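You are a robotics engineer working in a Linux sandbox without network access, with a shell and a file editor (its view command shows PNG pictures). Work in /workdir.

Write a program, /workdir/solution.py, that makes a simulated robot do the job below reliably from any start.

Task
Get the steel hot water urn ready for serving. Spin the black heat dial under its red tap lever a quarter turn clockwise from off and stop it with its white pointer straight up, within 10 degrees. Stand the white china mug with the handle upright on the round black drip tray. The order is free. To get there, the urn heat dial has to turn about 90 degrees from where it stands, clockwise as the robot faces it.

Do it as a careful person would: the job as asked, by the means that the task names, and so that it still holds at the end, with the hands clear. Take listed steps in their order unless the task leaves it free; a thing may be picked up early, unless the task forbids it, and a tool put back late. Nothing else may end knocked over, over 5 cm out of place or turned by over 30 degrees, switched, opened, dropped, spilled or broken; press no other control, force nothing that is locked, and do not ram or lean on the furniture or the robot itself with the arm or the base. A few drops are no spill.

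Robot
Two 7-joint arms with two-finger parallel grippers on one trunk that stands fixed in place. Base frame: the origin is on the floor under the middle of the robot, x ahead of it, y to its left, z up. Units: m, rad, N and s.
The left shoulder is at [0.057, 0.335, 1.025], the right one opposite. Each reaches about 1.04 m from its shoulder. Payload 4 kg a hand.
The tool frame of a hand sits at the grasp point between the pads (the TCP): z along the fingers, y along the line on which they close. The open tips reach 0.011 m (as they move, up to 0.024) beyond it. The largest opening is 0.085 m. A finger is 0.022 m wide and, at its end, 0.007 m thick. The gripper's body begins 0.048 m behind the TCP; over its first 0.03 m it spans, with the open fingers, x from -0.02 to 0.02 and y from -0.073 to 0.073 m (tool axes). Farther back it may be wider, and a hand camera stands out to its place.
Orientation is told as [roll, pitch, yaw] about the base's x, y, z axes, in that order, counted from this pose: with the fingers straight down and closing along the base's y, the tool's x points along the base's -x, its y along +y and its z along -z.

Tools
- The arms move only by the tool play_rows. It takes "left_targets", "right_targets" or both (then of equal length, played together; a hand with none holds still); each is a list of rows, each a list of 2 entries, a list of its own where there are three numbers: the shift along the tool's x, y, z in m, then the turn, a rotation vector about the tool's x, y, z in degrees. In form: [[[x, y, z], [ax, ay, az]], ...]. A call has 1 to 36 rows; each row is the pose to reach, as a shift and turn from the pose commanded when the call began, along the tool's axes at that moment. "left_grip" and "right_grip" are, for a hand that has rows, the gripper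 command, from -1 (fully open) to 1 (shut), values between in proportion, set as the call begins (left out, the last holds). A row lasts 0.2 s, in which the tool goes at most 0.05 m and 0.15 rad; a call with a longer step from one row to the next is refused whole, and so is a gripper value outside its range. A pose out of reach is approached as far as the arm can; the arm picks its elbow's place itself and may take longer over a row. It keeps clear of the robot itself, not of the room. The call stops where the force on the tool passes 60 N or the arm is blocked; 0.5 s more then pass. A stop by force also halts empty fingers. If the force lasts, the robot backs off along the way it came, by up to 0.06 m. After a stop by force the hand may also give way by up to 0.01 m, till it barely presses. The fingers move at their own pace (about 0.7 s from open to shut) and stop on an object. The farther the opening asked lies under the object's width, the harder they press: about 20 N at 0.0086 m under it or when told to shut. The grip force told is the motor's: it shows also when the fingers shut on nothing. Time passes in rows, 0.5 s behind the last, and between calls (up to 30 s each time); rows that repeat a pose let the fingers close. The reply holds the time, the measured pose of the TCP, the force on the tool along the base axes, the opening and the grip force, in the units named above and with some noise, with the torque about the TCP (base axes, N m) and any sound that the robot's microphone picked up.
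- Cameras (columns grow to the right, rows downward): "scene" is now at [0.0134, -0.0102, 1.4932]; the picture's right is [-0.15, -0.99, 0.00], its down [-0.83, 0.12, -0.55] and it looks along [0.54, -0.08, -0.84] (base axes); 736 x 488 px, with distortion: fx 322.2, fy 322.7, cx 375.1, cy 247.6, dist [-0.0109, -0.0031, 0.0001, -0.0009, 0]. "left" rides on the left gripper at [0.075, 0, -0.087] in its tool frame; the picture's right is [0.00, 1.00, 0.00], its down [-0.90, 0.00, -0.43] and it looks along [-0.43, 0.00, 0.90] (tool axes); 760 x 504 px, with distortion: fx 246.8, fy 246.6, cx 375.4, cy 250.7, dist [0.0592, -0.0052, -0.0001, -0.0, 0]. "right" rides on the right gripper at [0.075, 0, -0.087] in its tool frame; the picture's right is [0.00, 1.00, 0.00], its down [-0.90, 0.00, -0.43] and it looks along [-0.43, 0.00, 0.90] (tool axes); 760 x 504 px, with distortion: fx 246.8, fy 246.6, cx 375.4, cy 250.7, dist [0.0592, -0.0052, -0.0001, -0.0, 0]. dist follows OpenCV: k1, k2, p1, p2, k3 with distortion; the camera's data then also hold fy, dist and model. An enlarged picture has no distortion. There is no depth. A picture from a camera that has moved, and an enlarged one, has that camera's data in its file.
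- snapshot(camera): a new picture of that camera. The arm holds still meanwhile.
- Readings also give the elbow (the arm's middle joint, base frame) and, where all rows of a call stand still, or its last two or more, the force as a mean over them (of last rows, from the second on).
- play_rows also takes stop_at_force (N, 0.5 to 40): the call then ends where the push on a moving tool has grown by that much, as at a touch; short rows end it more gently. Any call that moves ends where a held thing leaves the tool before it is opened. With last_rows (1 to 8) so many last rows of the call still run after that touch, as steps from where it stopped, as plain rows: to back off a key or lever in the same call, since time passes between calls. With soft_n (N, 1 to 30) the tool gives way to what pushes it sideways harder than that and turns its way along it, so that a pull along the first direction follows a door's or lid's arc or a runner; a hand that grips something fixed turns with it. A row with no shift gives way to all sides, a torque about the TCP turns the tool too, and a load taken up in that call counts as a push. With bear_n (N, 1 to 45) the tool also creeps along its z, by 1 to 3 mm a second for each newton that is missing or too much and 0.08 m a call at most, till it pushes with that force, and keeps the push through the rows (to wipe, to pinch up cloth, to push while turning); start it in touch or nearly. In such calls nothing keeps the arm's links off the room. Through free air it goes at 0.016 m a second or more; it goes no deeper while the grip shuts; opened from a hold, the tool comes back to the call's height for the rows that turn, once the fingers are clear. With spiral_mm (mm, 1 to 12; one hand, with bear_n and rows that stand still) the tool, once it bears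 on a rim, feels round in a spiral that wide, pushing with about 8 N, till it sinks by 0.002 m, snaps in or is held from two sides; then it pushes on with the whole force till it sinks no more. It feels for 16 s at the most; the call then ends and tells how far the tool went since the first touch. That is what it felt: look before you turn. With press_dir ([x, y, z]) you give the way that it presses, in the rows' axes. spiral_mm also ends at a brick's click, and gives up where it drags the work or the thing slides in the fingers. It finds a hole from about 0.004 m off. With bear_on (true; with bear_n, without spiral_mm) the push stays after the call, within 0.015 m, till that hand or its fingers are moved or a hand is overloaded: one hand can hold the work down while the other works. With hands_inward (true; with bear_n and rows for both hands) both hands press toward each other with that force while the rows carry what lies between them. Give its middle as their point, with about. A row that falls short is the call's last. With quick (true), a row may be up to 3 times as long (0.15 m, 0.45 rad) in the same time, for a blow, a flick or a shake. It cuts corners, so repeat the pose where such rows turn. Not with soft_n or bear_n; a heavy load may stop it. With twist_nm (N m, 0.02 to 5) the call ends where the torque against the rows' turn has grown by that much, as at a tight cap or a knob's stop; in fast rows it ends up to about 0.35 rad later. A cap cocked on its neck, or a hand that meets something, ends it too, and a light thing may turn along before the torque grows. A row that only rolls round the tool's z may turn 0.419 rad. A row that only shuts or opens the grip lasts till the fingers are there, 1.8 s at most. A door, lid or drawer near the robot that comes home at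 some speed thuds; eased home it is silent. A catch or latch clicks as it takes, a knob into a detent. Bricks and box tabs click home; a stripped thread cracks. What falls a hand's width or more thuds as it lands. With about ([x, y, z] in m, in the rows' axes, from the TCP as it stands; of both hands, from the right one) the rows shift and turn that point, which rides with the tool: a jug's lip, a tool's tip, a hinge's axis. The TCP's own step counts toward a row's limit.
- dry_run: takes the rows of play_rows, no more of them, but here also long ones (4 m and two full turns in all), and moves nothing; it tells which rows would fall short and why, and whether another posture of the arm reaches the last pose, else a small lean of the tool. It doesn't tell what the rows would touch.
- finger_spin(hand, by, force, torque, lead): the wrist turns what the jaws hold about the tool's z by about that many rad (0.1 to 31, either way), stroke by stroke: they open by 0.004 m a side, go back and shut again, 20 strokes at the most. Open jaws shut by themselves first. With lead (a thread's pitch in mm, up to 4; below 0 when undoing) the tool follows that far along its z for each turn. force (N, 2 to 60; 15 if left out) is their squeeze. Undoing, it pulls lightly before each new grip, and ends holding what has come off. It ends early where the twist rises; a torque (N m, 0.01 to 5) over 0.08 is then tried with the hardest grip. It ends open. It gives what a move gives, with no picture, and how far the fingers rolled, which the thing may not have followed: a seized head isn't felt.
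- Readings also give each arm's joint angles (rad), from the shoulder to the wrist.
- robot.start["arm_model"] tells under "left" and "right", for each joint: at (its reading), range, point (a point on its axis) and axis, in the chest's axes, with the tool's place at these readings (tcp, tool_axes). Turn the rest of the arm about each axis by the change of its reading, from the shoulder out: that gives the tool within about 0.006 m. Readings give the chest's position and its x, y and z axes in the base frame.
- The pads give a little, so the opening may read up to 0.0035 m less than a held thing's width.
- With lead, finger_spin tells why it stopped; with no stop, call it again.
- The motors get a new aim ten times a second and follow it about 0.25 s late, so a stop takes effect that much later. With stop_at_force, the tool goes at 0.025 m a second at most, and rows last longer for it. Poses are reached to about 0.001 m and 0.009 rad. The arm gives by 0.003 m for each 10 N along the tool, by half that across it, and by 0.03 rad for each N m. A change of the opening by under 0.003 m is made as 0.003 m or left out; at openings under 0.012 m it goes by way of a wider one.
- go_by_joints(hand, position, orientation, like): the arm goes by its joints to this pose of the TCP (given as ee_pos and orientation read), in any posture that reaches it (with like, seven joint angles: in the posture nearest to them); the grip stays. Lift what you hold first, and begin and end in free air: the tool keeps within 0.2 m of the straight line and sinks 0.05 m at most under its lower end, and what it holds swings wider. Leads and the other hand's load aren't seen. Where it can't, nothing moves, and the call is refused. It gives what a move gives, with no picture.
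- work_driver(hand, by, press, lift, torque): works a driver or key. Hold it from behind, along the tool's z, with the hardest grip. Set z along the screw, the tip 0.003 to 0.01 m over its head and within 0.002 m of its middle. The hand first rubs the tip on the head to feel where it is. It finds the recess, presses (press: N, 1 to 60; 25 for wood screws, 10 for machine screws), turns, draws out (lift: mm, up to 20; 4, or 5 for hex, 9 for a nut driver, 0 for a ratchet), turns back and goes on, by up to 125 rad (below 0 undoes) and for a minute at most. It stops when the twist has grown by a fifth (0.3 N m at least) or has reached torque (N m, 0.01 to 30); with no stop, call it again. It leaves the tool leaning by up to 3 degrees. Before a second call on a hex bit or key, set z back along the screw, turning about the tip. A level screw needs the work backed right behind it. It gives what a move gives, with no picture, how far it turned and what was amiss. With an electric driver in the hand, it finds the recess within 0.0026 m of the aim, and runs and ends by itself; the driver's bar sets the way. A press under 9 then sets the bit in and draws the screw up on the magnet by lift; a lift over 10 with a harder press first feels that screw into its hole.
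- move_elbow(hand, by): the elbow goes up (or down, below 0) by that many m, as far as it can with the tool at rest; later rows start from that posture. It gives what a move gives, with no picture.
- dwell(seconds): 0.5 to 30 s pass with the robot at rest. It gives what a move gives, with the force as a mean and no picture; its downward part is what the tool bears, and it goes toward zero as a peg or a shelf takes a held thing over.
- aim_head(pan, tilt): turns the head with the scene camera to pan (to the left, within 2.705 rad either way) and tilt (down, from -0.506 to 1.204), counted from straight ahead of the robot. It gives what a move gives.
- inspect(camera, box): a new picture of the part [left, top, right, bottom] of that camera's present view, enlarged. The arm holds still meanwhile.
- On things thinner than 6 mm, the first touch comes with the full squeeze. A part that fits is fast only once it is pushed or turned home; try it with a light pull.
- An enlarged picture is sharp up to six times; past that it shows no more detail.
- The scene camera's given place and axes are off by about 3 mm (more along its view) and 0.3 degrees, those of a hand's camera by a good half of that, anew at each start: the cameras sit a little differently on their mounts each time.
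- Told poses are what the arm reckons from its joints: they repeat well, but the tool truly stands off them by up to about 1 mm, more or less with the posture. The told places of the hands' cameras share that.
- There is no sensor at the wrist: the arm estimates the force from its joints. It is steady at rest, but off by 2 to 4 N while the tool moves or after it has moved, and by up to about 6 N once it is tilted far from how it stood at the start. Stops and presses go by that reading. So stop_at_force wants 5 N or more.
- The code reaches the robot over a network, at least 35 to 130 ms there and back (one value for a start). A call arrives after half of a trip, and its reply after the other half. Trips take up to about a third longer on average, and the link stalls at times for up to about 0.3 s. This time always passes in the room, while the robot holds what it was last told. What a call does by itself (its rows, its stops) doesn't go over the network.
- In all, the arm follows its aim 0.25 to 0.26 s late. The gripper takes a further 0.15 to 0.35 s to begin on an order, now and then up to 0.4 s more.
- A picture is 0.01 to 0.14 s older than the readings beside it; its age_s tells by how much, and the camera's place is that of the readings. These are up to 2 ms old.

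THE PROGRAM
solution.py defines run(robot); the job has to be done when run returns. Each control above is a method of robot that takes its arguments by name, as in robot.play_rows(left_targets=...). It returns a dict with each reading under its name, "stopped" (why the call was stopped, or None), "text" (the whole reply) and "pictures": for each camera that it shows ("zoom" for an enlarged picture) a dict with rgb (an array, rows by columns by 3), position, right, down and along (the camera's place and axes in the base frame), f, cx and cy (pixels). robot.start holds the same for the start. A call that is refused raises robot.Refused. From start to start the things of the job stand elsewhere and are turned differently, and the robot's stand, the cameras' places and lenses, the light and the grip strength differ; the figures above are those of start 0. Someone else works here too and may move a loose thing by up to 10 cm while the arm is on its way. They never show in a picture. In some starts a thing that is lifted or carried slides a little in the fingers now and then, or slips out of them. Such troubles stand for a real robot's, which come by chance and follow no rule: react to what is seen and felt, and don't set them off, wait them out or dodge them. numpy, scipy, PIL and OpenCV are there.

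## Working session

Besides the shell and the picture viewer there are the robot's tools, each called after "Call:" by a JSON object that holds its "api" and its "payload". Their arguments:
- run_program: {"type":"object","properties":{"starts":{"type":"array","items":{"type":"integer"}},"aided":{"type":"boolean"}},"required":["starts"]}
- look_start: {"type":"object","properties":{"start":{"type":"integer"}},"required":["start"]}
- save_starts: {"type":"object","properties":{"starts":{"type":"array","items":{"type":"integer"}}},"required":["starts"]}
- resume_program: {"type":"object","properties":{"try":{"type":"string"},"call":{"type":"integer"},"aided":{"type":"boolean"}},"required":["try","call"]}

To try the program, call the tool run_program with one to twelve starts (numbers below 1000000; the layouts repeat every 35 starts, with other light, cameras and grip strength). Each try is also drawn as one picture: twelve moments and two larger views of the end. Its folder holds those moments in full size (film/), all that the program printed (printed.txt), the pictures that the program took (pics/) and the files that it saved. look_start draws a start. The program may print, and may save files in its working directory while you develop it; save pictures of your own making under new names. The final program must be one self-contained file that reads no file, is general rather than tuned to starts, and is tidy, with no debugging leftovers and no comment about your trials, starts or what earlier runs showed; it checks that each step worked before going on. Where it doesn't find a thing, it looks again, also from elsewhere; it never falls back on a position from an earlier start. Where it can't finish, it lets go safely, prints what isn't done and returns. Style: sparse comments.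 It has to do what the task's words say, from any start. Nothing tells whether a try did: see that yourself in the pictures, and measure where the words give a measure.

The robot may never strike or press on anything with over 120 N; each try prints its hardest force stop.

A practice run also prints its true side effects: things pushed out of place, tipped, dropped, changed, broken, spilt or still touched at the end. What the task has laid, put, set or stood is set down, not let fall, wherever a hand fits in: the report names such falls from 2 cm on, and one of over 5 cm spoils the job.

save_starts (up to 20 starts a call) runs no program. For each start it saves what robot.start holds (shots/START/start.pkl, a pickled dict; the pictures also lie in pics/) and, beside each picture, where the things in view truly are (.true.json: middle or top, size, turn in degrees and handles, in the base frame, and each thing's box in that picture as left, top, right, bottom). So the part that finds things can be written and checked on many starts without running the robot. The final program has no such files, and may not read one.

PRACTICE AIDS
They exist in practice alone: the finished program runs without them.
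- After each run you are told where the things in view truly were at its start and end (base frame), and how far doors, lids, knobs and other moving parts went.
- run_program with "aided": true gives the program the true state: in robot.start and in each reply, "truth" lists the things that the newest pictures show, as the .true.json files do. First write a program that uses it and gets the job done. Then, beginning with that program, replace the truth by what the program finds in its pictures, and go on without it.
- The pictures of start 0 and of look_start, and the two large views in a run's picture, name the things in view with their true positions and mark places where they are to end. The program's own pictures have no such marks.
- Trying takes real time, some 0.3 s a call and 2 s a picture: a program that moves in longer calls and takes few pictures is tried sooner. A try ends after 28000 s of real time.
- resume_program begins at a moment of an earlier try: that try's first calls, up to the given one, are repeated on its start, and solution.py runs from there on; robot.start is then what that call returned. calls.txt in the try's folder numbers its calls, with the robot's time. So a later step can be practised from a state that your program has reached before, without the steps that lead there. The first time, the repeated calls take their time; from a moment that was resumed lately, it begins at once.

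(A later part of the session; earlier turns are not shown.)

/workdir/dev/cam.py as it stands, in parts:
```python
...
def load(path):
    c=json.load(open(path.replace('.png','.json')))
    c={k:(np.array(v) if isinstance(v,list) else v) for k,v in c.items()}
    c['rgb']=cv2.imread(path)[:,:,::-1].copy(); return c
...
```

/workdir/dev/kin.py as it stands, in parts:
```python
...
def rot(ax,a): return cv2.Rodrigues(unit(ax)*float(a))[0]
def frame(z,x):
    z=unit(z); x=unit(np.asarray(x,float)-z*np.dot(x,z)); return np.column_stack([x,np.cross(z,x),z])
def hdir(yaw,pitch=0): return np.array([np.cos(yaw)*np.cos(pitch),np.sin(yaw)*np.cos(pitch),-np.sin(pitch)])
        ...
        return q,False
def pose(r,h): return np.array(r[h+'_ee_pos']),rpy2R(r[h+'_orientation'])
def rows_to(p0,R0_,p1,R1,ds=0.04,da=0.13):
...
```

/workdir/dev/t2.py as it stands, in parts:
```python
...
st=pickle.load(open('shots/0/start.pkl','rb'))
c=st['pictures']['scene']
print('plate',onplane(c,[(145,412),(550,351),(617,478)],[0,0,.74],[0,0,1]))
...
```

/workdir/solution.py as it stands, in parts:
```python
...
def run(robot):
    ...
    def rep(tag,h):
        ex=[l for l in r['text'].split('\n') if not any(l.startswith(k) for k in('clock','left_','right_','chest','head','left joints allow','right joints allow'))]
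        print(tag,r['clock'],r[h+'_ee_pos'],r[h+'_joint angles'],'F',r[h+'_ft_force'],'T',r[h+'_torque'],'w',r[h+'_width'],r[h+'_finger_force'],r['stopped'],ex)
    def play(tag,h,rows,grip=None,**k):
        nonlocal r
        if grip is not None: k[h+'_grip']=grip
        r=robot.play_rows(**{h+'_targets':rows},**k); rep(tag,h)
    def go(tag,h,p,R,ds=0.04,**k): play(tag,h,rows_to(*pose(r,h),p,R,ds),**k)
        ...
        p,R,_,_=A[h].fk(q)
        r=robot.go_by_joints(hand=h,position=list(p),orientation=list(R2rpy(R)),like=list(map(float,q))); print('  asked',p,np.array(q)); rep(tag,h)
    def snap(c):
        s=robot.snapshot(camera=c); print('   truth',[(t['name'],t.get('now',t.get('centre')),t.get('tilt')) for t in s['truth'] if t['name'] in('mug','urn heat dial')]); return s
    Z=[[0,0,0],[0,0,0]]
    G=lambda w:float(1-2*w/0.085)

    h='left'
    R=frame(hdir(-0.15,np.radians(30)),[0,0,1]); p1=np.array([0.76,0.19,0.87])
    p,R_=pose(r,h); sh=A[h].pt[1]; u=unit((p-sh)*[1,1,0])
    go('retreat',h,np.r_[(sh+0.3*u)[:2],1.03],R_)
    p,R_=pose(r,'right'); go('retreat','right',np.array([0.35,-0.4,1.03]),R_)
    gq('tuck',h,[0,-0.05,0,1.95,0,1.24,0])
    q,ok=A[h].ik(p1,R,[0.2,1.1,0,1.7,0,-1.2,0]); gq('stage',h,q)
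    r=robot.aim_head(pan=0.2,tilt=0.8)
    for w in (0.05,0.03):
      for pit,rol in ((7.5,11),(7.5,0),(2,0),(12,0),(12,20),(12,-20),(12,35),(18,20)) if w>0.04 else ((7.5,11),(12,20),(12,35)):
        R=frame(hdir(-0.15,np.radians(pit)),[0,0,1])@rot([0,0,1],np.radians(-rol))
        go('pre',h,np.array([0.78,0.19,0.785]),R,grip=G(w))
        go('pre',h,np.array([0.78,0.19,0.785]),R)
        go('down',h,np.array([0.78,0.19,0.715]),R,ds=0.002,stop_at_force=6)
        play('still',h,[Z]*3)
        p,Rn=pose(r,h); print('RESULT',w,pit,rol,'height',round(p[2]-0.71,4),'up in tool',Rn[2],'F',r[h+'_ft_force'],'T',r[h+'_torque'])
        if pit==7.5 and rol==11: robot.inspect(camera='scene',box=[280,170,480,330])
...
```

```bash
cd /workdir; python - <<'E'
s=open('solution.py').read()
s=s[:s.index("    for w in (0.05,0.03):")]
s=s.replace("R=frame(hdir(-0.15,np.radians(30)),[0,0,1]); p1=np.array([0.76,0.19,0.87])","R=frame(hdir(-0.15,np.radians(30)),[0,0,1])@rot([0,0,1],2.9); p1=np.array([0.76,0.19,0.87])").replace("[0.2,1.1,0,1.7,0,-1.2,0]","[0.2,1.1,0,1.7,0,-1.2,2.9]").replace("[0,-0.05,0,1.95,0,1.24,0]","[0,-0.05,0,1.95,0,1.24,2.9]")
s+='''
    for pit,rol in ((5,170),(15,170),(25,170),(35,170),(25,150),(15,150),(5,130),(5,90),(20,90),(35,90)):
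        R=frame(hdir(-0.15,np.radians(pit)),[0,0,1])@rot([0,0,1],np.radians(rol))
        go('pre',h,np.array([0.78,0.19,0.85]),R,grip=G(0.04))
        e=0.71+max(-R[2]@v for v in([.105,.02,-.1],[.105,-.02,-.1],[0,.07,-.07],[0,-.07,-.07],[0,.03,.02],[0,-.03,.02]))
        go('pre',h,np.array([0.78,0.19,e+0.025]),R)
        go('down',h,np.array([0.78,0.19,e-0.04]),R,ds=0.002,stop_at_force=6)
        play('still',h,[Z]*3)
        p,Rn=pose(r,h); print('RESULT',pit,rol,'height',round(p[2]-0.71,4),'up in tool',Rn[2],'F',r[h+'_ft_force'],'T',r[h+'_torque'])
        if pit==5 and rol==90: robot.inspect(camera='scene',box=[280,170,440,330])
        go('up',h,np.array([0.78,0.19,0.85]),Rn)
'''
open('solution.py','w').write(s)
E
```

```text
(no output)
```

Call:
{"api": "run_program", "payload": {"starts": [18], "aided": true}}

```text
start 18: the program ran to its end; ended at 120 s after 56 calls; force stops 0; side effects: none; picture: runs/007_start18/film.png
truly, at the start (base frame, m): urn heat dial middle [0.771, -0.02, 0.768], turned to 0.0 degrees (shut 0.0, open 180.0); mug middle [0.739, 0.328, 0.757], turned -129.0 degrees; urn drip grid top [0.628, 0.009, 0.728], turned 160.0 degrees; urn tap lever middle [0.739, -0.031, 0.908], turned to 0.0 degrees (shut 0.0, open 60.0); drip tray middle [0.622, 0.014, 0.719], turned -135.0 degrees
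truly, at the end (base frame, m): urn heat dial middle [0.771, -0.02, 0.768], turned to 0.0 degrees (shut 0.0, open 180.0); mug middle [0.739, 0.328, 0.757], turned -129.0 degrees; urn drip grid top [0.628, 0.009, 0.728], turned 160.0 degrees; hot water urn middle [0.879, 0.02, 0.877], turned -70.0 degrees; urn tap lever middle [0.739, -0.031, 0.908], turned to 0.0 degrees (shut 0.0, open 60.0); thermometer needle middle [0.772, -0.011, 0.986], turned to -80.0 degrees (shut -120.0, open 120.0); drip tray middle [0.622, 0.014, 0.719], turned -135.0 degrees; urn lid middle [0.907, 0.03, 1.071], turned -70.0 degrees
truly, parts that move: urn heat dial turns from 0 (shut) to 180 (open) degrees: 0 at the start, 0 to 0 on the way, 0 at the end; urn tap lever turns from 0 (shut) to 60 (open) degrees: 0 at the start, 0 to 0 on the way, 0 at the end; thermometer needle turns from -120 (shut) to 120 (open) degrees: -80 at the start, -80 to -80 on the way, -80 at the end
7802, 0.1905, 0.8502] [0.091, 1.185, -0.182, 1.845, -0.026, -1.368, 1.738] F [4.1, -1.2, 1.2] T [-0.19, -0.09, -0.08] w 0.0397 0.1 None []
pre 103.9 [0.7796, 0.1899, 0.8493] [0.094, 1.005, -0.185, 1.854, -0.119, -0.946, 1.775] F [4.0, -0.6, 0.4] T [-0.24, -0.08, -0.05] w 0.0397 0.1 None []
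pre 104.9 [0.7803, 0.1897, 0.7775] [0.096, 1.176, -0.176, 1.791, -0.08, -1.049, 1.763] F [3.2, -0.9, 0.7] T [-0.09, -0.22, 0.05] w 0.0397 0.1 None []
down 109.0 [0.78, 0.191, 0.7486] [0.091, 1.243, -0.178, 1.759, -0.061, -1.079, 1.754] F [2.8, -1.9, 1.4] T [-0.09, -0.06, 0.09] w 0.0397 0.0 stopped in row 18 (left hand): the force on the tool changed by as much as was asked; the commanded pose now lies on the row's line, as far along as the tool got ["stopped in row 18 (left hand): the force on the tool changed by as much as was asked; the commanded pose now lies on the row's line, as far along as the tool got"]
still 110.2 [0.78, 0.1909, 0.7486] [0.091, 1.244, -0.178, 1.759, -0.061, -1.079, 1.754] F [2.6, -1.5, 1.7] T [-0.09, -0.06, 0.07] w 0.0397 0.1 None []
RESULT 20 90 height 0.0386 up in tool [ 0.004  -0.9384 -0.3455] F [2.6, -1.5, 1.7] T [-0.09, -0.06, 0.07]
up 111.4 [0.7788, 0.1892, 0.8496] [0.086, 1.002, -0.194, 1.854, -0.115, -0.935, 1.775] F [4.4, -1.4, 0.4] T [0.07, -0.09, -0.04] w 0.0397 0.0 None []
pre 112.4 [0.781, 0.1894, 0.8499] [0.056, 0.888, -0.244, 1.733, -0.354, -0.469, 2.009] F [1.7, -0.6, -0.3] T [-0.06, -0.13, -0.06] w 0.0397 0.1 None []
pre 113.5 [0.7799, 0.1903, 0.7716] [0.037, 1.063, -0.272, 1.714, -0.267, -0.611, 1.976] F [2.7, 0.8, 1.3] T [-0.21, 0.02, -0.15] w 0.0397 0.0 None []
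down 117.6 [0.7798, 0.1902, 0.7444] [0.042, 1.122, -0.264, 1.695, -0.237, -0.648, 1.953] F [1.3, -0.3, 1.8] T [-0.06, -0.07, -0.22] w 0.0397 0.0 stopped in row 17 (left hand): the force on the tool changed by as much as was asked; the commanded pose now lies on the row's line, as far along as the tool got ["stopped in row 17 (left hand): the force on the tool changed by as much as was asked; the commanded pose now lies on the row's line, as far along as the tool got"]
still 118.7 [0.7797, 0.19, 0.7444] [0.042, 1.122, -0.264, 1.696, -0.237, -0.648, 1.953] F [1.3, 0.1, 1.9] T [-0.07, -0.06, -0.22] w 0.0397 0.0 None []
RESULT 35 90 height 0.0344 up in tool [-0.002  -0.818  -0.5752] F [1.3, 0.1, 1.9] T [-0.07, -0.06, -0.22]
up 120.1 [0.7798, 0.1908, 0.8489] [0.065, 0.883, -0.227, 1.735, -0.342, -0.457, 1.991] F [3.0, -0.8, -0.9] T [-0.19, -0.13, 0.04] w 0.0397 0.0 None []
```

```bash
cd /workdir; grep -E "RESULT" runs/007_start18/printed.txt; ls runs/007_start18/pics/*.png; cp runs/007_start18/pics/*zoom.png pics/a.png
```

```text
RESULT 5 170 height 0.0868 up in tool [-0.9809 -0.1707 -0.0934] F [5.9, -1.0, 4.1] T [-0.17, 0.19, -0.13]
RESULT 15 170 height 0.0657 up in tool [-0.9499 -0.167  -0.2641] F [3.5, 0.1, 2.3] T [-0.01, 0.02, -0.04]
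RESULT 25 170 height 0.0427 up in tool [-0.8912 -0.1543 -0.4266] F [3.0, -1.4, 2.7] T [-0.1, 0.21, 0.27]
RESULT 35 170 height 0.0249 up in tool [-0.8081 -0.1446 -0.571 ] F [2.2, -1.0, 1.2] T [-0.1, 0.16, 0.22]
RESULT 25 150 height 0.0368 up in tool [-0.7815 -0.4528 -0.4293] F [1.3, -1.0, 1.9] T [-0.05, 0.05, 0.03]
RESULT 15 150 height 0.0589 up in tool [-0.8371 -0.4819 -0.2588] F [4.9, -2.5, 4.1] T [-0.06, 0.21, 0.29]
RESULT 5 130 height 0.0627 up in tool [-0.6373 -0.7643 -0.0982] F [4.7, -1.3, 2.1] T [-0.17, 0.09, -0.06]
RESULT 5 90 height 0.0589 up in tool [-0.002  -0.9954 -0.0956] F [3.4, -2.4, 1.3] T [-0.12, -0.16, 0.16]
RESULT 20 90 height 0.0386 up in tool [ 0.004  -0.9384 -0.3455] F [2.6, -1.5, 1.7] T [-0.09, -0.06, 0.07]
RESULT 35 90 height 0.0344 up in tool [-0.002  -0.818  -0.5752] F [1.3, 0.1, 1.9] T [-0.07, -0.06, -0.22]
runs/007_start18/pics/000_left.png
runs/007_start18/pics/000_right.png
runs/007_start18/pics/000_scene.png
runs/007_start18/pics/056_zoom.png
```

View /workdir/pics/a.png

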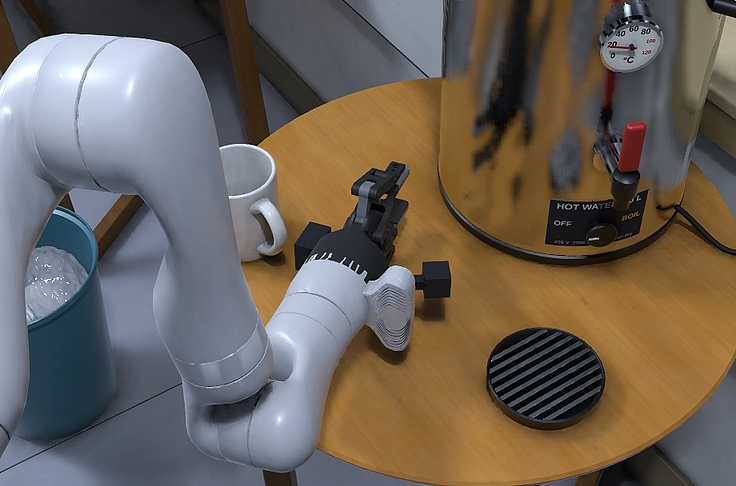

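```bash
cd /workdir; mkdir -p src; cat > src/a_head.py <<'E'
"""Set the urn's heat dial with its pointer straight up, then stand the mug on the drip tray."""
from collections import namedtuple
from itertools import product

import cv2
import numpy as np
from scipy import ndimage, optimize
from scipy.spatial.transform import Rotation

UP = np.array([0.0, 0.0, 1.0])
FLAT = np.array([1.0, 1.0, 0.0])
TOOL_DOWN = np.diag([-1.0, 1.0, -1.0])
DEG = np.pi / 180
HANDS = ("right", "left")

# Shapes of the things. Places on the urn are (out, left, up) from the middle of its foot.
KNOB = np.array([0.146, 0.0, 0.058])
LEVER = np.array([0.179, 0.0, 0.199])
LID_RADIUS, LID_HEIGHT = 0.137, 0.331
KNOB_WIDTH, POINTER_OUT, POINTER_ARM = 0.030, 0.0045, 0.0095
TRAY_RADIUS, TRAY_HEIGHT = 0.053, 0.0185
MUG_RADIUS, MUG_WALL, MUG_HEIGHT, HANDLE_REACH = 0.0405, 0.004, 0.095, 0.078
# Upright cylinders that enclose the urn: out, left, radius, bottom, top.
URN_PARTS = np.array([
    [0.0, 0.0, 0.133, 0.0, 0.33], [0.0, 0.0, 0.14, 0.32, 0.365], [0.0, 0.0, 0.03, 0.36, 0.40],
    [0.0, 0.15, 0.045, 0.26, 0.32], [0.0, -0.15, 0.045, 0.26, 0.32], [0.12, 0.0, 0.036, 0.24, 0.31],
    [0.179, 0.0, 0.0075, 0.124, 0.145], [0.179, 0.0, 0.0125, 0.143, 0.175], [0.179, 0.0, 0.009, 0.175, 0.226],
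    [0.16, 0.0, 0.012, 0.148, 0.172], [0.135, 0.0, 0.02, 0.14, 0.18]])
MAST = [-0.02, 0.0, 0.06, 0.0, 1.6]

FULL_OPEN = 0.085
HAND_CAMERA = np.array([0.075, 0.0, -0.087])
STILL = [[0.0, 0.0, 0.0], [0.0, 0.0, 0.0]]
STROKE = 31 * DEG


class Trouble(Exception):
    """A step did not work out."""


# ---------------------------------------------------------------- geometry

def norm(v):
    return float(np.linalg.norm(v))


def unit(v):
    return np.asarray(v, float) / norm(v)


def wrap(angle):
    return (angle + np.pi) % (2 * np.pi) - np.pi


def azimuth(v):
    return float(np.arctan2(v[1], v[0]))


def heading(yaw):
    yaw = np.asarray(yaw, float)
    return np.stack([np.cos(yaw), np.sin(yaw), np.zeros_like(yaw)], -1)


def spin(vector):
    return cv2.Rodrigues(np.asarray(vector, float))[0]


def turn_of(matrix):
    return Rotation.from_matrix(matrix).as_rotvec()


def facing(yaw, pitch):
    """Tool axes with the fingers along yaw, pitched down, and the camera on top."""
    z = heading(yaw) * np.cos(pitch) - UP * np.sin(pitch)
    x = heading(yaw) * np.sin(pitch) + UP * np.cos(pitch)
    return np.column_stack([x, np.cross(z, x), z])


def between(start, goal, step=0.04, angle=0.08):
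    """Evenly spaced poses after start, up to goal."""
    shift, turn = goal[0] - start[0], turn_of(goal[1] @ start[1].T)
    count = int(max(1, np.ceil(norm(shift) / step), np.ceil(norm(turn) / angle)))
    return [(start[0] + shift * s, spin(turn * s) @ start[1]) for s in np.arange(1, count + 1) / count]


def raised(pose, height):
    return pose[0] + UP * height, pose[1]


class Urn(namedtuple("Urn", "foot yaw")):
    """The middle of the urn's foot, and the direction in which the dial's axis runs into it."""

    @property
    def axes(self):
        return np.array([-heading(self.yaw), heading(self.yaw + np.pi / 2), UP])

    def at(self, local):
        return self.foot + np.asarray(local) @ self.axes


# The middle of the mug's rim, and the direction of its handle (None if unseen).
Mug = namedtuple("Mug", "rim handle")
DialGrip = namedtuple("DialGrip", "hand lean pitch roll")
MugGrip = namedtuple("MugGrip", "hand yaw tilt side")

E
cat > src/c_arm.py <<'E'
# ---------------------------------------------------------------- arms and clearance

def tip_reach(opening):
    return 0.024 - 0.013 * (opening / FULL_OPEN) ** 2


def hand_balls(opening, tips=True):
    """Balls (x, y, z, radius) in the tool frame that outline the hand."""
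    half, tip = opening / 2, tip_reach(opening)
    balls = [(0, 0, z, 0.04) for z in (-0.105, -0.13)] + [(0, 0, z, 0.047) for z in (-0.17, -0.215, -0.26, -0.31)]
    balls += [(0.081, 0, -0.098, 0.015), (0.086, 0, -0.082, 0.001), (0.064, 0, -0.092, 0.001)]
    for s in (-1, 1):
        balls += [(0, s * 0.02, -0.068, 0.02), (0.062, s * 0.024, -0.15, 0.027)]
        balls += [(x, s * 0.0125, z, 0.001) for x, z in ((0.086, -0.082), (0.097, -0.104), (0.064, -0.092))]
        balls += [(-0.052, s * 0.018, z, 0.001) for z in (-0.087, -0.105, -0.125)]
        for x in (-0.008, 0.008):
            balls += [(x, s * 0.059, tip - 0.089, 0.008), (x, s * (half + 0.025), tip - 0.052, 0.008),
                      (x, s * (half + 0.012), tip - 0.036, 0.008)]
            if tips:
                balls += [(x, s * (half + 0.0035), tip - back, 0.004) for back in (0.004, 0.018)]
    return np.array(balls)


def placed(balls, pose):
    return np.c_[balls[:, :3] @ pose[1].T + pose[0], balls[:, 3]]


def gap_to(balls, floor, cylinders):
    """The least distance from the balls to a level floor and to upright cylinders."""
    aside = np.hypot(balls[:, :1] - cylinders[:, 0], balls[:, 1:2] - cylinders[:, 1]) - cylinders[:, 2]
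    above = np.maximum(cylinders[:, 3] - balls[:, 2:3], balls[:, 2:3] - cylinders[:, 4])
    apart = np.hypot(np.maximum(aside, 0), np.maximum(above, 0)) + np.minimum(np.maximum(aside, above), 0)
    return float((np.minimum(apart.min(1), balls[:, 2] - floor) - balls[:, 3]).min())


class Arm:
    """The kinematics of one arm, in the base frame."""

    def __init__(self, start, hand):
        model, chest = start["arm_model"][hand], np.array(start["chest axes"]).T
        origin = np.array(start["chest position"])
        self.zero = np.array(model["at"])
        self.low, self.high = np.array(model["range"]).T
        self.points = np.array(model["point"]) @ chest.T + origin
        self.axes = np.array([unit(axis) for axis in model["axis"]]) @ chest.T
        self.tool = chest @ model["tcp"] + origin, chest @ np.array(model["tool_axes"]).T
        self.shoulder = self.points[1]
        self.outward = np.sign(self.shoulder[1])
        self.hand_length = norm(self.tool[0] - self.points[5])
        self.reach = norm(self.points[3] - self.points[1]) + norm(self.points[5] - self.points[3])

    def chain(self, joints):
        turn, shift, points, axes = np.eye(3), np.zeros(3), [], []
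        for point, axis, angle in zip(self.points, self.axes, joints - self.zero):
            points.append(turn @ point + shift)
            axes.append(turn @ axis)
            turn = turn @ spin(axis * angle)
            shift = points[-1] - turn @ point
        return (turn @ self.tool[0] + shift, turn @ self.tool[1]), np.array(points), np.array(axes)

    def balls(self, joints, opening, tips=True):
        pose, points, _ = self.chain(joints)
        links = np.vstack([np.linspace(points[1], points[3], 8), np.linspace(points[3], points[5], 6)])
        return np.vstack([np.c_[links, np.full(len(links), 0.05)], placed(hand_balls(opening, tips), pose)])

    def solve(self, pose, joints):
        """Joint angles near the given ones that reach the pose, or None."""
        joints = np.array(joints, float)
        for _ in range(40):
            (position, axes), points, joint_axes = self.chain(joints)
            error = np.r_[pose[0] - position, 0.3 * cv2.Rodrigues(pose[1] @ axes.T)[0].ravel()]
            if norm(error) < 3e-4:
                return joints
            jacobian = np.vstack([np.cross(joint_axes, position - points).T, 0.3 * joint_axes.T])
            step = jacobian.T @ np.linalg.solve(jacobian @ jacobian.T + 1e-4 * np.eye(6), error)
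            joints = np.clip(joints + step * min(1, 0.4 / np.abs(step).max()), self.low + 0.05, self.high - 0.05)
        return None

    def slack(self, joints):
        return float(np.minimum(joints - self.low, self.high - joints).min())

    def posture(self, pose):
        """An elbow-up posture that reaches the pose, or None."""
        wrist = pose[0] - pose[1][:, 2] * self.hand_length - self.shoulder
        if norm(wrist) > self.reach:
            return None
        swing = azimuth(wrist) * self.axes[0][2]
        found = [self.solve(pose, [swing, 0.9, 0, 1.6, 0, bend, 0]) for bend in (0.8, -1.0)]
        found = [q for q in found if q is not None and abs(q[2]) < 1.0]
        return min(found, key=lambda q: abs(q[4]) + abs(q[2]) + 0.3 * abs(q[6]), default=None)

    def tucked(self, direction, roll=0.0):
        """The hand drawn in close to the shoulder, fingers down."""
        return np.array([direction * self.axes[0][2], -0.05, 0, 1.95, 0, 1.24, roll])

E
cat > src/d_body.py <<'E'
# ---------------------------------------------------------------- moving the robot

class Body:
    """Moves and looks, with what is known of the table's things."""

    def __init__(self, robot):
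        self.robot, self.now = robot, robot.start
        self.arms = {hand: Arm(robot.start, hand) for hand in HANDS}
        self.head = Picture(robot.start["pictures"]["scene"])
        self.urn = self.tray = self.mug = None
        self.out = set()

    def pose(self, hand):
        turn = Rotation.from_euler("xyz", self.now[hand + "_orientation"]).as_matrix()
        return np.array(self.now[hand + "_ee_pos"]), turn @ TOOL_DOWN

    def joints(self, hand):
        return np.array(self.now[hand + "_joint angles"])

    def opening(self, hand):
        return self.now[hand + "_width"]

    def obstacles(self, mug=True):
        base = self.urn.foot[2]
        middles = self.urn.at(URN_PARTS[:, :3] * FLAT)[:, :2]
        parts = [MAST, *np.c_[middles, URN_PARTS[:, 2], URN_PARTS[:, 3:] + base]]
        if self.tray is not None:
            parts.append([*self.tray[:2], TRAY_RADIUS, base, base + TRAY_HEIGHT])
        if mug and self.mug is not None:
            rim, handle = self.mug
            if handle is None:
                parts.append([*rim[:2], HANDLE_REACH, base, rim[2]])
            else:
                parts += [[*rim[:2], MUG_RADIUS, base, rim[2]], [*(rim + 0.06 * heading(handle))[:2], 0.02, base, rim[2]]]
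        return np.array(parts)

    def clearance(self, hand, joints, opening=FULL_OPEN, mug=True, tips=True):
        balls = self.arms[hand].balls(joints, opening, tips)
        other = HANDS[1 - HANDS.index(hand)]
        far = self.arms[other].balls(self.joints(other), FULL_OPEN)
        far = np.vstack([far, [[*(self.arms[other].shoulder - UP * down), 0.05] for down in (0.07, 0.14, 0.21)]])
        apart = np.linalg.norm(balls[:, None, :3] - far[:, :3], axis=2) - balls[:, 3:] - far[:, 3]
        return min(gap_to(balls, self.urn.foot[2], self.obstacles(mug)), apart.min() - 0.02)

    def follow(self, hand, joints, poses, slack=0.3, gap=0.01, **shape):
        """The posture in which the arm ends after these poses, or None if one is awkward or too tight."""
        arm = self.arms[hand]
        for pose in poses:
            joints = None if joints is None else arm.solve(pose, joints)
            if joints is None or arm.slack(joints) < slack or self.clearance(hand, joints, **shape) < gap:
                return None
        return joints

    def play(self, hand, rows, opening=None, **options):
        if opening is not None:
            options[hand + "_grip"] = float(np.clip(1 - 2 * opening / FULL_OPEN, -1, 1))
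        self.now = self.robot.play_rows(**{hand + "_targets": rows}, **options)
        return self.now["stopped"]

    def grip(self, hand, opening):
        self.play(hand, [STILL] * 6, opening)

    def trace(self, hand, poses, **options):
        """Runs through the poses and settles; gives the reason if the robot stopped early."""
        poses = poses + poses[-1:] * 2
        for first in range(0, len(poses), 36):
            position, axes = self.pose(hand)
            rows = [[(axes.T @ (p - position)).tolist(), (turn_of(axes.T @ a) / DEG).tolist()]
                    for p, a in poses[first:first + 36]]
            if self.play(hand, rows, **options):
                return self.now["stopped"]
        return None

    def off(self, hand, goal):
        position, axes = self.pose(hand)
        return max(norm(goal[0] - position), 0.15 * norm(turn_of(axes.T @ goal[1])))

    def move(self, hand, goal, step=0.03, within=0.003, **options):
        """A straight move through free air."""
        for _ in range(3):
            stopped = self.trace(hand, between(self.pose(hand), goal, step), **options)
            if stopped:
                raise Trouble(f"the {hand} hand was stopped: {stopped}")
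            if self.off(hand, goal) < within:
                return
        if self.off(hand, goal) > 0.006:
            raise Trouble(f"the {hand} hand does not reach its goal")

    def feel(self, hand, goal, force, step=0.003):
        """A slow straight move that ends at a touch; tells whether there was one."""
        return bool(self.trace(hand, between(self.pose(hand), goal, step), stop_at_force=force))

    def swing(self, hand, joints):
        pose = self.arms[hand].chain(joints)[0]
        angles = Rotation.from_matrix(pose[1] @ TOOL_DOWN).as_euler("xyz")
        self.now = self.robot.go_by_joints(hand=hand, position=pose[0].tolist(), orientation=angles.tolist(),
                                           like=joints.tolist())
        if self.now["stopped"] or self.off(hand, pose) > 0.02:
            raise Trouble(f"the {hand} arm did not get to its posture: {self.now['stopped']}")

    def tuck_for(self, hand, joints):
        """The drawn-in posture from which the arm gets to and from these joint angles most freely."""
        arm = self.arms[hand]
        direction = azimuth(arm.chain(joints)[1][5] - arm.shoulder)
        options = [arm.tucked(arm.outward * np.clip(arm.outward * direction + aside, -0.7, 1.4))
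                   for aside in (0, -0.3, 0.3, -0.6, 0.6)]
        gaps = [min(self.clearance(hand, q) for q in np.linspace(tuck, joints, 16)) for tuck in options]
        best = int(np.argmax(np.minimum(gaps, 0.035)))
        return options[best], gaps[best]

    def reach_out(self, hand, pose):
        """From the side of the trunk, round at short radius, then out to the pose."""
        joints = self.arms[hand].posture(pose)
        tuck, gap = (None, 0) if joints is None else self.tuck_for(hand, joints)
        if gap < 0.015:
            raise Trouble(f"no free way for the {hand} arm")
        self.swing(hand, tuck)
        self.out.add(hand)
        self.swing(hand, joints)

    def park(self, hand):
        """Draws the hand in, then swings it to the side of the trunk, out of the head's view."""
        arm = self.arms[hand]
        if hand in self.out:
            self.swing(hand, self.tuck_for(hand, self.joints(hand))[0])
            self.out.remove(hand)
        position, axes = self.pose(hand)
        away = (position - arm.shoulder) * FLAT
        if norm(away) > 0.32:
            inside = arm.shoulder * FLAT + 0.3 * unit(away) + UP * max(position[2], arm.shoulder[2])
            self.trace(hand, between((position, axes), (inside, axes)))
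        side = arm.tucked(1.4 * arm.outward, np.copysign(1.5, self.joints(hand)[6]))
        if self.off(hand, arm.chain(side)[0]) > 0.02:
            self.swing(hand, side)

    def picture(self, camera):
        self.now = self.robot.snapshot(camera=camera)
        picture = Picture(self.now["pictures"][camera])
        if camera == "scene":
            self.head = picture
        return picture

    def view(self, camera):
        """The camera as it stands now, without a new picture."""
        if camera == "scene":
            return self.head
        hand = Picture(self.robot.start["pictures"][camera])
        start = Rotation.from_euler("xyz", self.robot.start[camera + "_orientation"]).as_matrix() @ TOOL_DOWN
        position, axes = self.pose(camera)
        hand.position, hand.axes = position + axes @ HAND_CAMERA, hand.axes @ start @ axes.T
        return hand

    def close_up(self, camera, point, radius):
        """An enlarged picture of a ball round the point."""
        view = self.view(camera)
        pixels = view.project(point + radius * np.vstack([view.axes, -view.axes]))
        size = np.array(view.rgb.shape[1::-1])
        low = np.clip(np.nanmin(pixels, 0), 0, size - 40)
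        high = np.clip(np.nanmax(pixels, 0), low + 40, size)
        self.now = self.robot.inspect(camera=camera, box=[int(v) for v in (*low, *high)])
        return Picture(self.now["pictures"]["zoom"])

    def aim(self, pan, tilt):
        self.now = self.robot.aim_head(pan=float(np.clip(pan, -2.6, 2.6)), tilt=float(np.clip(tilt, -0.4, 1.2)))
        return self.picture("scene")

    def look_at(self, point):
        line = point - self.head.position
        return self.aim(azimuth(line), np.arctan2(-line[2], norm(line[:2])))

E
cat > src/b_see.py <<'E'
# ---------------------------------------------------------------- seeing

class Picture:
    def __init__(self, data):
        self.rgb = np.asarray(data["rgb"], np.float32)
        self.position = np.array(data["position"], float)
        self.axes = np.array([data["right"], data["down"], data["along"]], float)
        self.focal = np.array([data["f"], data.get("fy", data["f"])], float)
        self.centre = np.array([data["cx"], data["cy"]], float)
        self.dist = np.array(data.get("dist", np.zeros(5)), float)

    def project(self, points):
        """Pixels of the points; NaN for those far outside the view."""
        local = (points - self.position) @ self.axes.T
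        x, y = np.moveaxis(local[..., :2] / np.maximum(local[..., 2:], 1e-4), -1, 0)
        k1, k2, p1, p2, k3 = self.dist
        r2 = x * x + y * y
        r2 = np.where(r2 < 4, r2, np.nan)
        gain = 1 + r2 * (k1 + r2 * (k2 + r2 * k3))
        bent = [x * gain + 2 * p1 * x * y + p2 * (r2 + 2 * x * x), y * gain + 2 * p2 * x * y + p1 * (r2 + 2 * y * y)]
        return np.stack(bent, -1) * self.focal + self.centre

    def ray(self, pixel):
        flat = ((np.asarray(pixel, float) - self.centre) / self.focal).reshape(1, 1, 2)
        return unit(np.r_[cv2.undistortPoints(flat, np.eye(3), self.dist).ravel(), 1] @ self.axes)

E
cat > src/e_job.py <<'E'
# ---------------------------------------------------------------- the dial

class DialJob:
    def __init__(self, body):
        self.body, self.angle, self.engaged = body, None, None

    def pose(self, grip, roll=0.0, back=0.0):
        """The hand on the knob, rolled clockwise about the dial's axis and drawn back along its fingers."""
        urn = self.body.urn
        axes = spin(heading(urn.yaw) * (grip.roll + roll)) @ facing(urn.yaw - grip.lean, grip.pitch)
        return urn.at(KNOB) - axes[:, 2] * (0.0135 + 0.006 * abs(grip.lean) + back), axes

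    def stand_off(self, grip, aside=0.0):
        position, axes = self.pose(grip, STROKE / 2, 0.08)
        return position + UP * 0.015 + self.body.urn.axes[1] * aside, axes

    def plan(self, hands):
        """The most frontal grip that the arm can roll through a stroke clear of tap, tray and mug."""
        body, ranked = self.body, []
        balls, things, floor = hand_balls(0.046, tips=False), body.obstacles(), body.urn.foot[2] + TRAY_HEIGHT
        for lean, pitch, roll in product((0, 7, -7, 12, -12, 17, -17, 22, -22), range(14, 31, 4), range(-35, 6, 10)):
            grip = DialGrip(None, lean * DEG, pitch * DEG, roll * DEG)
            gap = min(gap_to(placed(balls, self.pose(grip, part * STROKE)), floor, things) for part in (0, 0.5, 1))
            if gap > 0.007:
                ranked.append((0.0006 * abs(lean) + 0.00005 * abs(roll + 15) - min(gap, 0.016), lean, pitch, roll))
        for slack in (0.45, 0.3, 0.15):
            for (_, lean, pitch, roll), hand in product(sorted(ranked), hands):
                grip = DialGrip(hand, lean * DEG, pitch * DEG, roll * DEG)
                if body.arms[hand].posture(self.pose(grip)) is None:
                    continue
                way = [self.stand_off(grip, 0.035), self.stand_off(grip, -0.035), self.pose(grip, back=0.04),
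                       self.pose(grip), self.pose(grip, STROKE / 2), self.pose(grip, STROKE)]
                joints = body.arms[hand].posture(way[0])
                if body.follow(hand, joints, way, slack, 0.005, opening=0.046, tips=False) is not None:
                    return grip
        raise Trouble("no arm gets at the dial")

    def locate(self, grip):
        """Triangulates the pointer, and from it the knob."""
        body, hand, pictures = self.body, grip.hand, []
        for aside, lift in ((0.035, 0), (-0.035, 0), (0, 0.02), (0.02, -0.01)):
            goal = raised(self.stand_off(grip, aside), lift)
            if body.off(hand, goal) > 0.01:
                body.move(hand, goal)
            pictures.append(body.close_up(hand, body.urn.at(KNOB), 0.055))
            found = find_knob(pictures, body.urn)
            if found is not None:
                knob, self.angle = found
                yaw = azimuth(body.urn.foot - knob + self.head_error(knob))
                body.urn = Urn(knob - KNOB @ Urn(knob, yaw).axes, yaw)
                return
        raise Trouble("the dial's pointer is not to be seen")

    def head_error(self, knob):
        return knob - self.body.urn.at(KNOB)

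    def read(self, hand):
        """The pointer's angle, clockwise from straight up."""
        self.angle = pointer_angle(self.body.close_up(hand, self.body.urn.at(KNOB), 0.035), self.body.urn)
        return self.angle

    def take(self, grip):
        """Shuts on the knob and lets the arm's give tell where its middle is."""
        body, hand = self.body, grip.hand
        before, axes = body.pose(hand)
        body.grip(hand, KNOB_WIDTH - 0.008)
        if abs(body.opening(hand) - KNOB_WIDTH) > 0.0055:
            raise Trouble("the fingers missed the knob")
        aside = 0.0
        for _ in range(3):
            give = float((body.pose(hand)[0] - before) @ axes[:, 1]) - aside
            if abs(give) < 0.001:
                break
            aside += give
            body.play(hand, [[[0.0, give, 0.0], STILL[1]]] * 3)
        body.urn = body.urn._replace(foot=body.urn.foot + body.urn.axes[1] * (body.urn.axes[1] @ axes[:, 1]) * aside)

    def stroke(self, grip, turn, opening):
        body, hand = self.body, grip.hand
        start = 0.0 if turn > 0 else STROKE
        if self.engaged is None:
            body.move(hand, self.pose(grip, start, 0.035), within=0.0015, opening=opening)
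            self.engaged = grip
            touched = body.feel(hand, self.pose(grip, start), 8, step=0.004)
            if touched and body.off(hand, self.pose(grip, start)) > 0.005:
                raise Trouble("the fingers met something before the knob")
        else:
            body.trace(hand, between(body.pose(hand), self.pose(grip, start), angle=0.05))
        self.take(grip)
        position, axes = body.pose(hand)
        about = axes.T @ heading(body.urn.yaw) * turn / DEG
        count = int(abs(turn) / 0.05) + 1
        rows = [[STILL[0], (about * min(k / count, 1)).tolist()] for k in range(1, count + 4)]
        body.play(hand, rows, about=(axes.T @ (body.urn.at(KNOB) - position)).tolist())
        body.grip(hand, opening)

    def withdraw(self):
        grip, self.engaged = self.engaged, None
        if grip is not None:
            body, hand = self.body, grip.hand
            if body.opening(hand) < KNOB_WIDTH + 0.008:
                body.grip(hand, KNOB_WIDTH + 0.014)
            position, axes = body.pose(hand)
            body.move(hand, (position - axes[:, 2] * 0.04, axes), step=0.015)
            body.move(hand, self.stand_off(grip))

    def run(self):
        body = self.body
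        grip = self.plan(HANDS)
        hand = grip.hand
        body.reach_out(hand, self.stand_off(grip, 0.035))
        self.locate(grip)
        grip = self.plan([hand])
        opening = KNOB_WIDTH + (0.016 if abs(grip.lean) < 10 * DEG else 0.011)
        for _ in range(9):
            if abs(self.angle) > 3 * DEG:
                self.stroke(grip, -self.angle / np.ceil(abs(self.angle) / STROKE - 0.05), opening)
                if self.read(hand) is not None and abs(self.angle) > 3 * DEG:
                    continue
            self.withdraw()
            if self.read(hand) is None:
                self.locate(grip)
            if abs(self.angle) < 4 * DEG:
                return
        raise Trouble("the dial does not follow the fingers")

    def let_go(self):
        self.withdraw()


# ---------------------------------------------------------------- the mug

class MugJob:
    OPENING = 0.042

    def __init__(self, body):
        self.body, self.hand, self.holding, self.tried = body, None, False, []

    def axes(self, grip):
        return facing(grip.yaw, np.pi / 2 - grip.tilt)

    def pose(self, grip, rim):
        """The hand with the mug's wall between its fingers, one of them inside."""
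        axes = self.axes(grip)
        wall = rim + axes[:, 1] * grip.side * (MUG_RADIUS - MUG_WALL / 2)
        return wall - UP * 0.015 * np.cos(grip.tilt) - axes[:, 2] * 0.009, axes

    def hover(self, grip, rim):
        """The hand above the mug, with its camera looking down into it."""
        axes = self.axes(grip)
        return rim + UP * 0.11 - heading(grip.yaw) * 0.1 * grip.tilt, axes

    def goal(self):
        return self.body.tray + UP * MUG_HEIGHT

    def carry_way(self, start, goal, offset):
        """Poses from start to goal that keep the mug's rim (at offset in the tool frame) away from the urn."""
        foot, way = self.body.urn.foot, []
        least = min(0.235, *(norm((pose[0] + pose[1] @ offset - foot)[:2]) for pose in (start, goal)))
        for position, axes in between(start, goal, 0.02):
            away = (position + axes @ offset - foot) * FLAT
            way.append((position + unit(away) * max(0, least - norm(away)), axes))
        return way

    def landing(self, hand, joints, start, offset, slack):
        """The pose over the tray that the arm reaches with the least fuss, or None."""
        body, shoulder = self.body, self.body.arms[hand].shoulder
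        rim = start[0] + start[1] @ offset
        radial = wrap(azimuth(self.goal() - shoulder) - azimuth(start[1][:, 0] + start[1][:, 2]))
        for turn in sorted(radial + np.arange(-90, 91, 15) * DEG, key=lambda t: abs(t - radial) + 0.5 * abs(t)):
            axes = spin(UP * turn) @ start[1]
            goal = self.goal() - axes @ offset, axes
            if body.arms[hand].posture(goal) is None:
                continue
            way = self.carry_way(raised(start, self.goal()[2] - rim[2]), goal, offset)[::2] + [goal, raised(goal, 0.09)]
            if body.follow(hand, joints, way, slack, 0.012, opening=self.OPENING, mug=False) is not None:
                return goal
        return None

    def plan(self, hands, from_here=False):
        """A pinch of the rim, away from the handle, with which one arm gets the mug to the tray."""
        body, ranked = self.body, []
        rim, handle = body.mug
        for hand, turn, tilt, side in product(hands, range(-90, 91, 15), (5, 15, 25, 35), (1, -1)):
            grip = MugGrip(hand, azimuth(rim - body.arms[hand].shoulder) + turn * DEG, tilt * DEG, side)
            spot = azimuth(self.axes(grip)[:, 1] * side)
            apart = np.pi if handle is None else abs(wrap(spot - handle))
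            if apart > 60 * DEG:
                again = sum(abs(wrap(spot - earlier)) < 40 * DEG for earlier in self.tried)
                ranked.append((abs(turn) + 1.5 * abs(tilt - 15) + 0.5 * max(0, 110 - apart / DEG) + 100 * again, grip))
        for slack in (0.6, 0.4, 0.2):
            for _, grip in sorted(ranked):
                hand, arm, pose = grip.hand, body.arms[grip.hand], self.pose(grip, rim)
                joints = arm.posture(pose)
                if joints is None or arm.slack(joints) < slack:
                    continue
                if from_here:
                    joints, way = body.joints(hand), between(body.pose(hand), self.hover(grip, rim), 0.05, 0.2)
                else:
                    joints, way = arm.posture(self.hover(grip, rim)), [self.hover(grip, rim)]
                joints = body.follow(hand, joints, way + [raised(pose, 0.05), pose], min(slack, 0.3), 0.012,
                                     opening=self.OPENING, mug=False)
                if joints is not None and self.landing(hand, joints, pose, pose[1].T @ (rim - pose[0]), slack):
                    return grip
        raise Trouble("no arm gets the mug to the tray")

    def look(self, radius):
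        """The mug's rim as the hand's camera sees it, within the radius of where it was."""
        body, hand = self.body, self.hand
        picture = body.picture(hand)
        picture.hide_hand(body.pose(hand), body.opening(hand))
        return picture, find_rim(picture, body.mug.rim, radius)

    def survey(self, grip):
        """Hovers over the mug until it is seen where it was expected."""
        body, hand = self.body, grip.hand
        for _ in range(5):
            picture, rim = self.look(0.14)
            if rim is None:
                raise Trouble("the hand's camera does not see the mug")
            moved = norm((rim - body.mug.rim)[:2]) > 0.025
            handle = find_handle(picture, rim, body.urn.foot[2])
            body.mug = Mug(rim, body.mug.handle if handle is None and not moved else handle)
            tray = find_tray(picture, body.tray, 0.14, body.mug)
            body.tray = body.tray if tray is None else tray
            grip = self.plan([hand], from_here=True)
            if not moved:
                return grip
            body.move(hand, self.hover(grip, rim))
        raise Trouble("the mug does not stay put")

    def still_there(self, within):
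        rim = self.look(0.025)[1]
        if rim is None or norm((rim - self.body.mug.rim)[:2]) > within:
            return False
        self.body.mug = self.body.mug._replace(rim=np.r_[rim[:2], self.body.mug.rim[2]])
        return True

    def pick(self, grip):
        body, hand = self.body, grip.hand
        for _ in range(6):
            grip = self.survey(grip)
            above = raised(self.pose(grip, body.mug.rim), 0.052)
            if norm(turn_of(above[1].T @ body.pose(hand)[1])) > 0.3:
                body.move(hand, self.hover(grip, body.mug.rim))
            body.move(hand, above, within=0.002, opening=self.OPENING)
            if self.still_there(0.008):
                pose = self.pose(grip, body.mug.rim)
                body.feel(hand, pose, 7, step=0.005)
                arrived = body.off(hand, pose) < 0.005
                if self.still_there(0.008):
                    if arrived:
                        body.grip(hand, 0)
                        self.holding = True
                        if self.held():
                            return
                    self.tried.append(azimuth(pose[1][:, 1] * grip.side))
            self.release()
            body.move(hand, self.hover(grip, body.mug.rim), opening=FULL_OPEN)
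        raise Trouble("the fingers do not get hold of the mug")

    def held(self):
        return self.holding and 0.0012 < self.body.opening(self.hand) < 0.016

    def in_hand(self, offset):
        """Where the middle of the rim hangs in the tool frame, and the picture that shows it."""
        body = self.body
        position, axes = body.pose(self.hand)
        body.mug = body.mug._replace(rim=position + axes @ offset)
        picture, rim = self.look(0.02)
        if rim is not None:
            body.mug = body.mug._replace(rim=rim)
        return axes.T @ (body.mug.rim - position), picture

    def carry(self):
        """Takes the mug, low over the table, to the tray and sets it down; tells whether it got there."""
        body, hand = self.body, self.hand
        position, axes = body.pose(hand)
        offset = axes.T @ (body.mug.rim - position)
        for _ in range(10):
            if not self.held():
                return False
            offset, picture = self.in_hand(offset)
            tray = find_tray(picture, body.tray, 0.14, body.mug)
            body.tray = body.tray if tray is None else tray
            here, rim = body.pose(hand), body.mug.rim
            goal = self.landing(hand, body.joints(hand), here, offset, 0.2)
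            if goal is None:
                raise Trouble("the arm does not reach the tray with the mug")
            distance = norm((rim - body.tray)[:2])
            if distance < 0.005 and rim[2] > self.goal()[2] + 0.006:
                if self.lower(goal):
                    return True
                body.trace(hand, between(body.pose(hand), raised(goal, 0.017), 0.01))
                self.find_tray_again()
                continue
            near = distance < 0.16
            height = (self.goal()[2] if near else body.urn.foot[2] + MUG_HEIGHT) + 0.016
            lifted = raised(here, height - rim[2])
            way = self.carry_way(lifted, raised(goal, height - self.goal()[2]), offset)
            if not near:
                way = [pose for pose in way if norm((pose[0] + pose[1] @ offset - body.tray)[:2]) > 0.135]
            body.trace(hand, between(here, lifted, 0.006) + [lifted] + way)
        raise Trouble("the mug does not get to the tray")

    def find_tray_again(self):
        body = self.body
        for camera in (self.hand, "scene"):
            tray = find_tray(body.picture(camera), body.tray, 0.16, body.mug)
            if tray is not None:
                body.tray = tray
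                return
        raise Trouble("the tray is no longer under the mug")

    def lower(self, rest):
        """Lowers the mug until it bears on something, no deeper than a little under the pose of rest."""
        body, hand = self.body, self.hand
        for force in (5, 7, 10):
            if not body.feel(hand, raised(rest, -0.011), force, step=0.0018):
                return False
            if not self.held() or body.pose(hand)[0][2] < rest[0][2] + 0.004:
                break
        return True

    def release(self):
        """Opens the fingers and draws them straight up out of the mug."""
        body, hand = self.body, self.hand
        if body.opening(hand) < self.OPENING - 0.005:
            body.grip(hand, self.OPENING)
        self.holding = False
        position, axes = body.pose(hand)
        lift = body.urn.foot[2] + TRAY_HEIGHT + MUG_HEIGHT + 0.06 - position[2]
        if lift > 0.005:
            body.move(hand, raised((position, axes), lift), step=0.015, within=0.006)

    def on_tray(self):
        body = self.body
        if body.mug is None or body.tray is None:
            return False
        return norm((body.mug.rim - self.goal())[:2]) < 0.013 and abs(body.mug.rim[2] - self.goal()[2]) < 0.008

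    def run(self):
        body = self.body
        grip = self.plan(HANDS)
        self.hand = grip.hand
        body.reach_out(grip.hand, self.hover(grip, body.mug.rim))
        if body.opening(grip.hand) < FULL_OPEN - 0.005:
            body.grip(grip.hand, FULL_OPEN)
        self.pick(grip)
        arrived = self.carry()
        self.release()
        if not arrived:
            raise Trouble("the mug slipped out of the fingers")

    def let_go(self):
        body, hand = self.body, self.hand
        if hand in body.out:
            if self.held():
                self.lower(raised(body.pose(hand), -0.05))
            self.release()

E
cat > dev/aid1.py <<'E'

# ---- practice stand-ins for the vision code
import pickle
TRUE={}; LOG=[]
def _truth(r):
    for t in r.get('truth') or []: TRUE[t['name']]=t
class Spy:
    def __init__(s,robot): s._r=robot; s.start=robot.start; s.Refused=robot.Refused; _truth(robot.start); s.n=0
    def __getattr__(s,name):
        def call(**k):
            r=getattr(s._r,name)(**k); _truth(r); s.n+=1
            if name in('snapshot','inspect'):
                p=dict(list(r['pictures'].values())[0]); p['rgb']=cv2.imencode('.png',p['rgb'])[1]
                LOG.append(dict(n=s.n,call=name,args=k,pic=p,truth=dict(TRUE),seen=[t['name'] for t in r.get('truth') or []],reply={a:b for a,b in r.items() if a not in('pictures','truth')}))
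                print(s.n,name,k,'dial',TRUE['urn heat dial']['now'],'mug',TRUE['mug']['centre'],TRUE['mug']['tilt'],'tray',TRUE['drip tray']['centre'])
            else:
                h=k.get('hand') or ('left' if 'left_targets' in k else 'right')
                ex=[l[:150] for l in r['text'].split('\n') if not l.startswith(('clock','left_','right_','chest','head','left joints allow','right joints allow'))]
                print(s.n,name,h,r['clock'],len(k.get(h+'_targets',[])),r[h+'_ee_pos'],r[h+'_joint angles'],'F',r[h+'_ft_force'],'w',r[h+'_width'],r[h+'_finger_force'],ex)
            return r
        return call
def t_mug():
    m=TRUE['mug']; y=m['yaw']*DEG
    return Mug(np.array(m['centre'])-0.019*heading(y)+UP*0.0475,y)
def t_tray(): return np.array(TRUE['drip tray']['centre'])+UP*0.0095
def t_urn():
    d=TRUE['urn heat dial']; yaw=azimuth(d['axis']); return Urn(np.array(d['centre'])+heading(yaw)*0.145-UP*0.058,yaw)
Picture.hide_hand=lambda *a:None
def find_knob(p,urn): return (t_urn().at(KNOB),pointer_angle(0,0)) if len(p)>1 else None
def pointer_angle(p,urn): return (TRUE['urn heat dial']['now']-90)*DEG
def find_rim(p,near,rad): return t_mug().rim if norm((t_mug().rim-near)[:2])<rad else None
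def find_handle(*a): return t_mug().handle
def find_tray(*a): return t_tray()
def run(robot):
    robot=Spy(robot); b=Body(robot)
    try:
        for h in HANDS: b.park(h)
        b.picture('scene'); b.look_at(t_urn().at(LEVER))
        b.urn=t_urn(); b.close_up('scene',b.urn.at([0.03,0,0.2]),0.24)
        def table():
            b.close_up('scene',b.urn.at([0.12,0.12,0.03]),0.33); b.mug=t_mug(); b.tray=t_tray()
            b.close_up('scene',b.mug.rim-UP*0.04,0.13)
        table()
        d=DialJob(b); print(d.plan(HANDS)); d.run()
        for h in HANDS: b.park(h)
        m=MugJob(b)
        for _ in range(3):
            table()
            if m.on_tray(): break
            try: print(m.plan(HANDS)); m.run()
            except Trouble as e: print('TROUBLE',e); m.let_go()
            for h in HANDS: b.park(h)
        print('DONE',m.on_tray())
    finally:
        pickle.dump(LOG,open('log.pkl','wb'))
E
cat src/a_head.py src/b_see.py src/c_arm.py src/d_body.py src/e_job.py dev/aid1.py > solution.py
cat > dev/t4.py <<'E'
import sys,pickle,json,time; sys.path.insert(0,'.')
import solution as S, numpy as np
from solution import *
np.set_printoptions(precision=3,suppress=True)
class Fake: pass
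for s in range(35):
    st=pickle.load(open(f'shots/{s}/start.pkl','rb')); S.TRUE.clear()
    for c in ('scene','left','right'):
        for t in json.load(open(f'shots/{s}/pics/000_{c}.true.json'))['things']: S.TRUE[t['name']]=t
    f=Fake(); f.start=st; b=Body(f); b.now=dict(st)
    for h in HANDS: b.now[h+'_joint angles']=b.arms[h].tucked(1.4*b.arms[h].outward,1.5)
    b.urn=t_urn(); b.mug=t_mug(); b.tray=t_tray()
    t=time.time(); d=DialJob(b); g=d.plan(HANDS); t1=time.time()-t
    gap=min(gap_to(placed(hand_balls(.046,False),d.pose(g,p*STROKE)),b.urn.foot[2]+TRAY_HEIGHT,b.obstacles()) for p in(0,.5,1))
    q=b.arms[g.hand].posture(d.stand_off(g,.035)); 
    t=time.time(); m=MugJob(b); mg=m.plan(HANDS); t2=time.time()-t
    q2=b.arms[mg.hand].posture(m.hover(mg,b.mug.rim))
    print(s,g.hand,np.degrees(g[1:]),round(gap,4),round(b.tuck_for(g.hand,q)[1],3),'|',mg.hand,np.degrees(mg[1:3]),mg.side,round(b.tuck_for(mg.hand,q2)[1],3),round(t1,2),round(t2,2))
E
python dev/t4.py
```

```text
0 right [  0.  18. -15.] 0.0159 0.037 | left [-2.469 15.   ] -1 0.097 0.09 0.03Traceback (most recent call last):
  File "/workdir/dev/t4.py", line 13, in <module>
    t=time.time(); d=DialJob(b); g=d.plan(HANDS); t1=time.time()-t
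                                   ~~~~~~^^^^^^^
  File "/workdir/solution.py", line 432, in plan
    raise Trouble("no arm gets at the dial")
solution.Trouble: no arm gets at the dial
```

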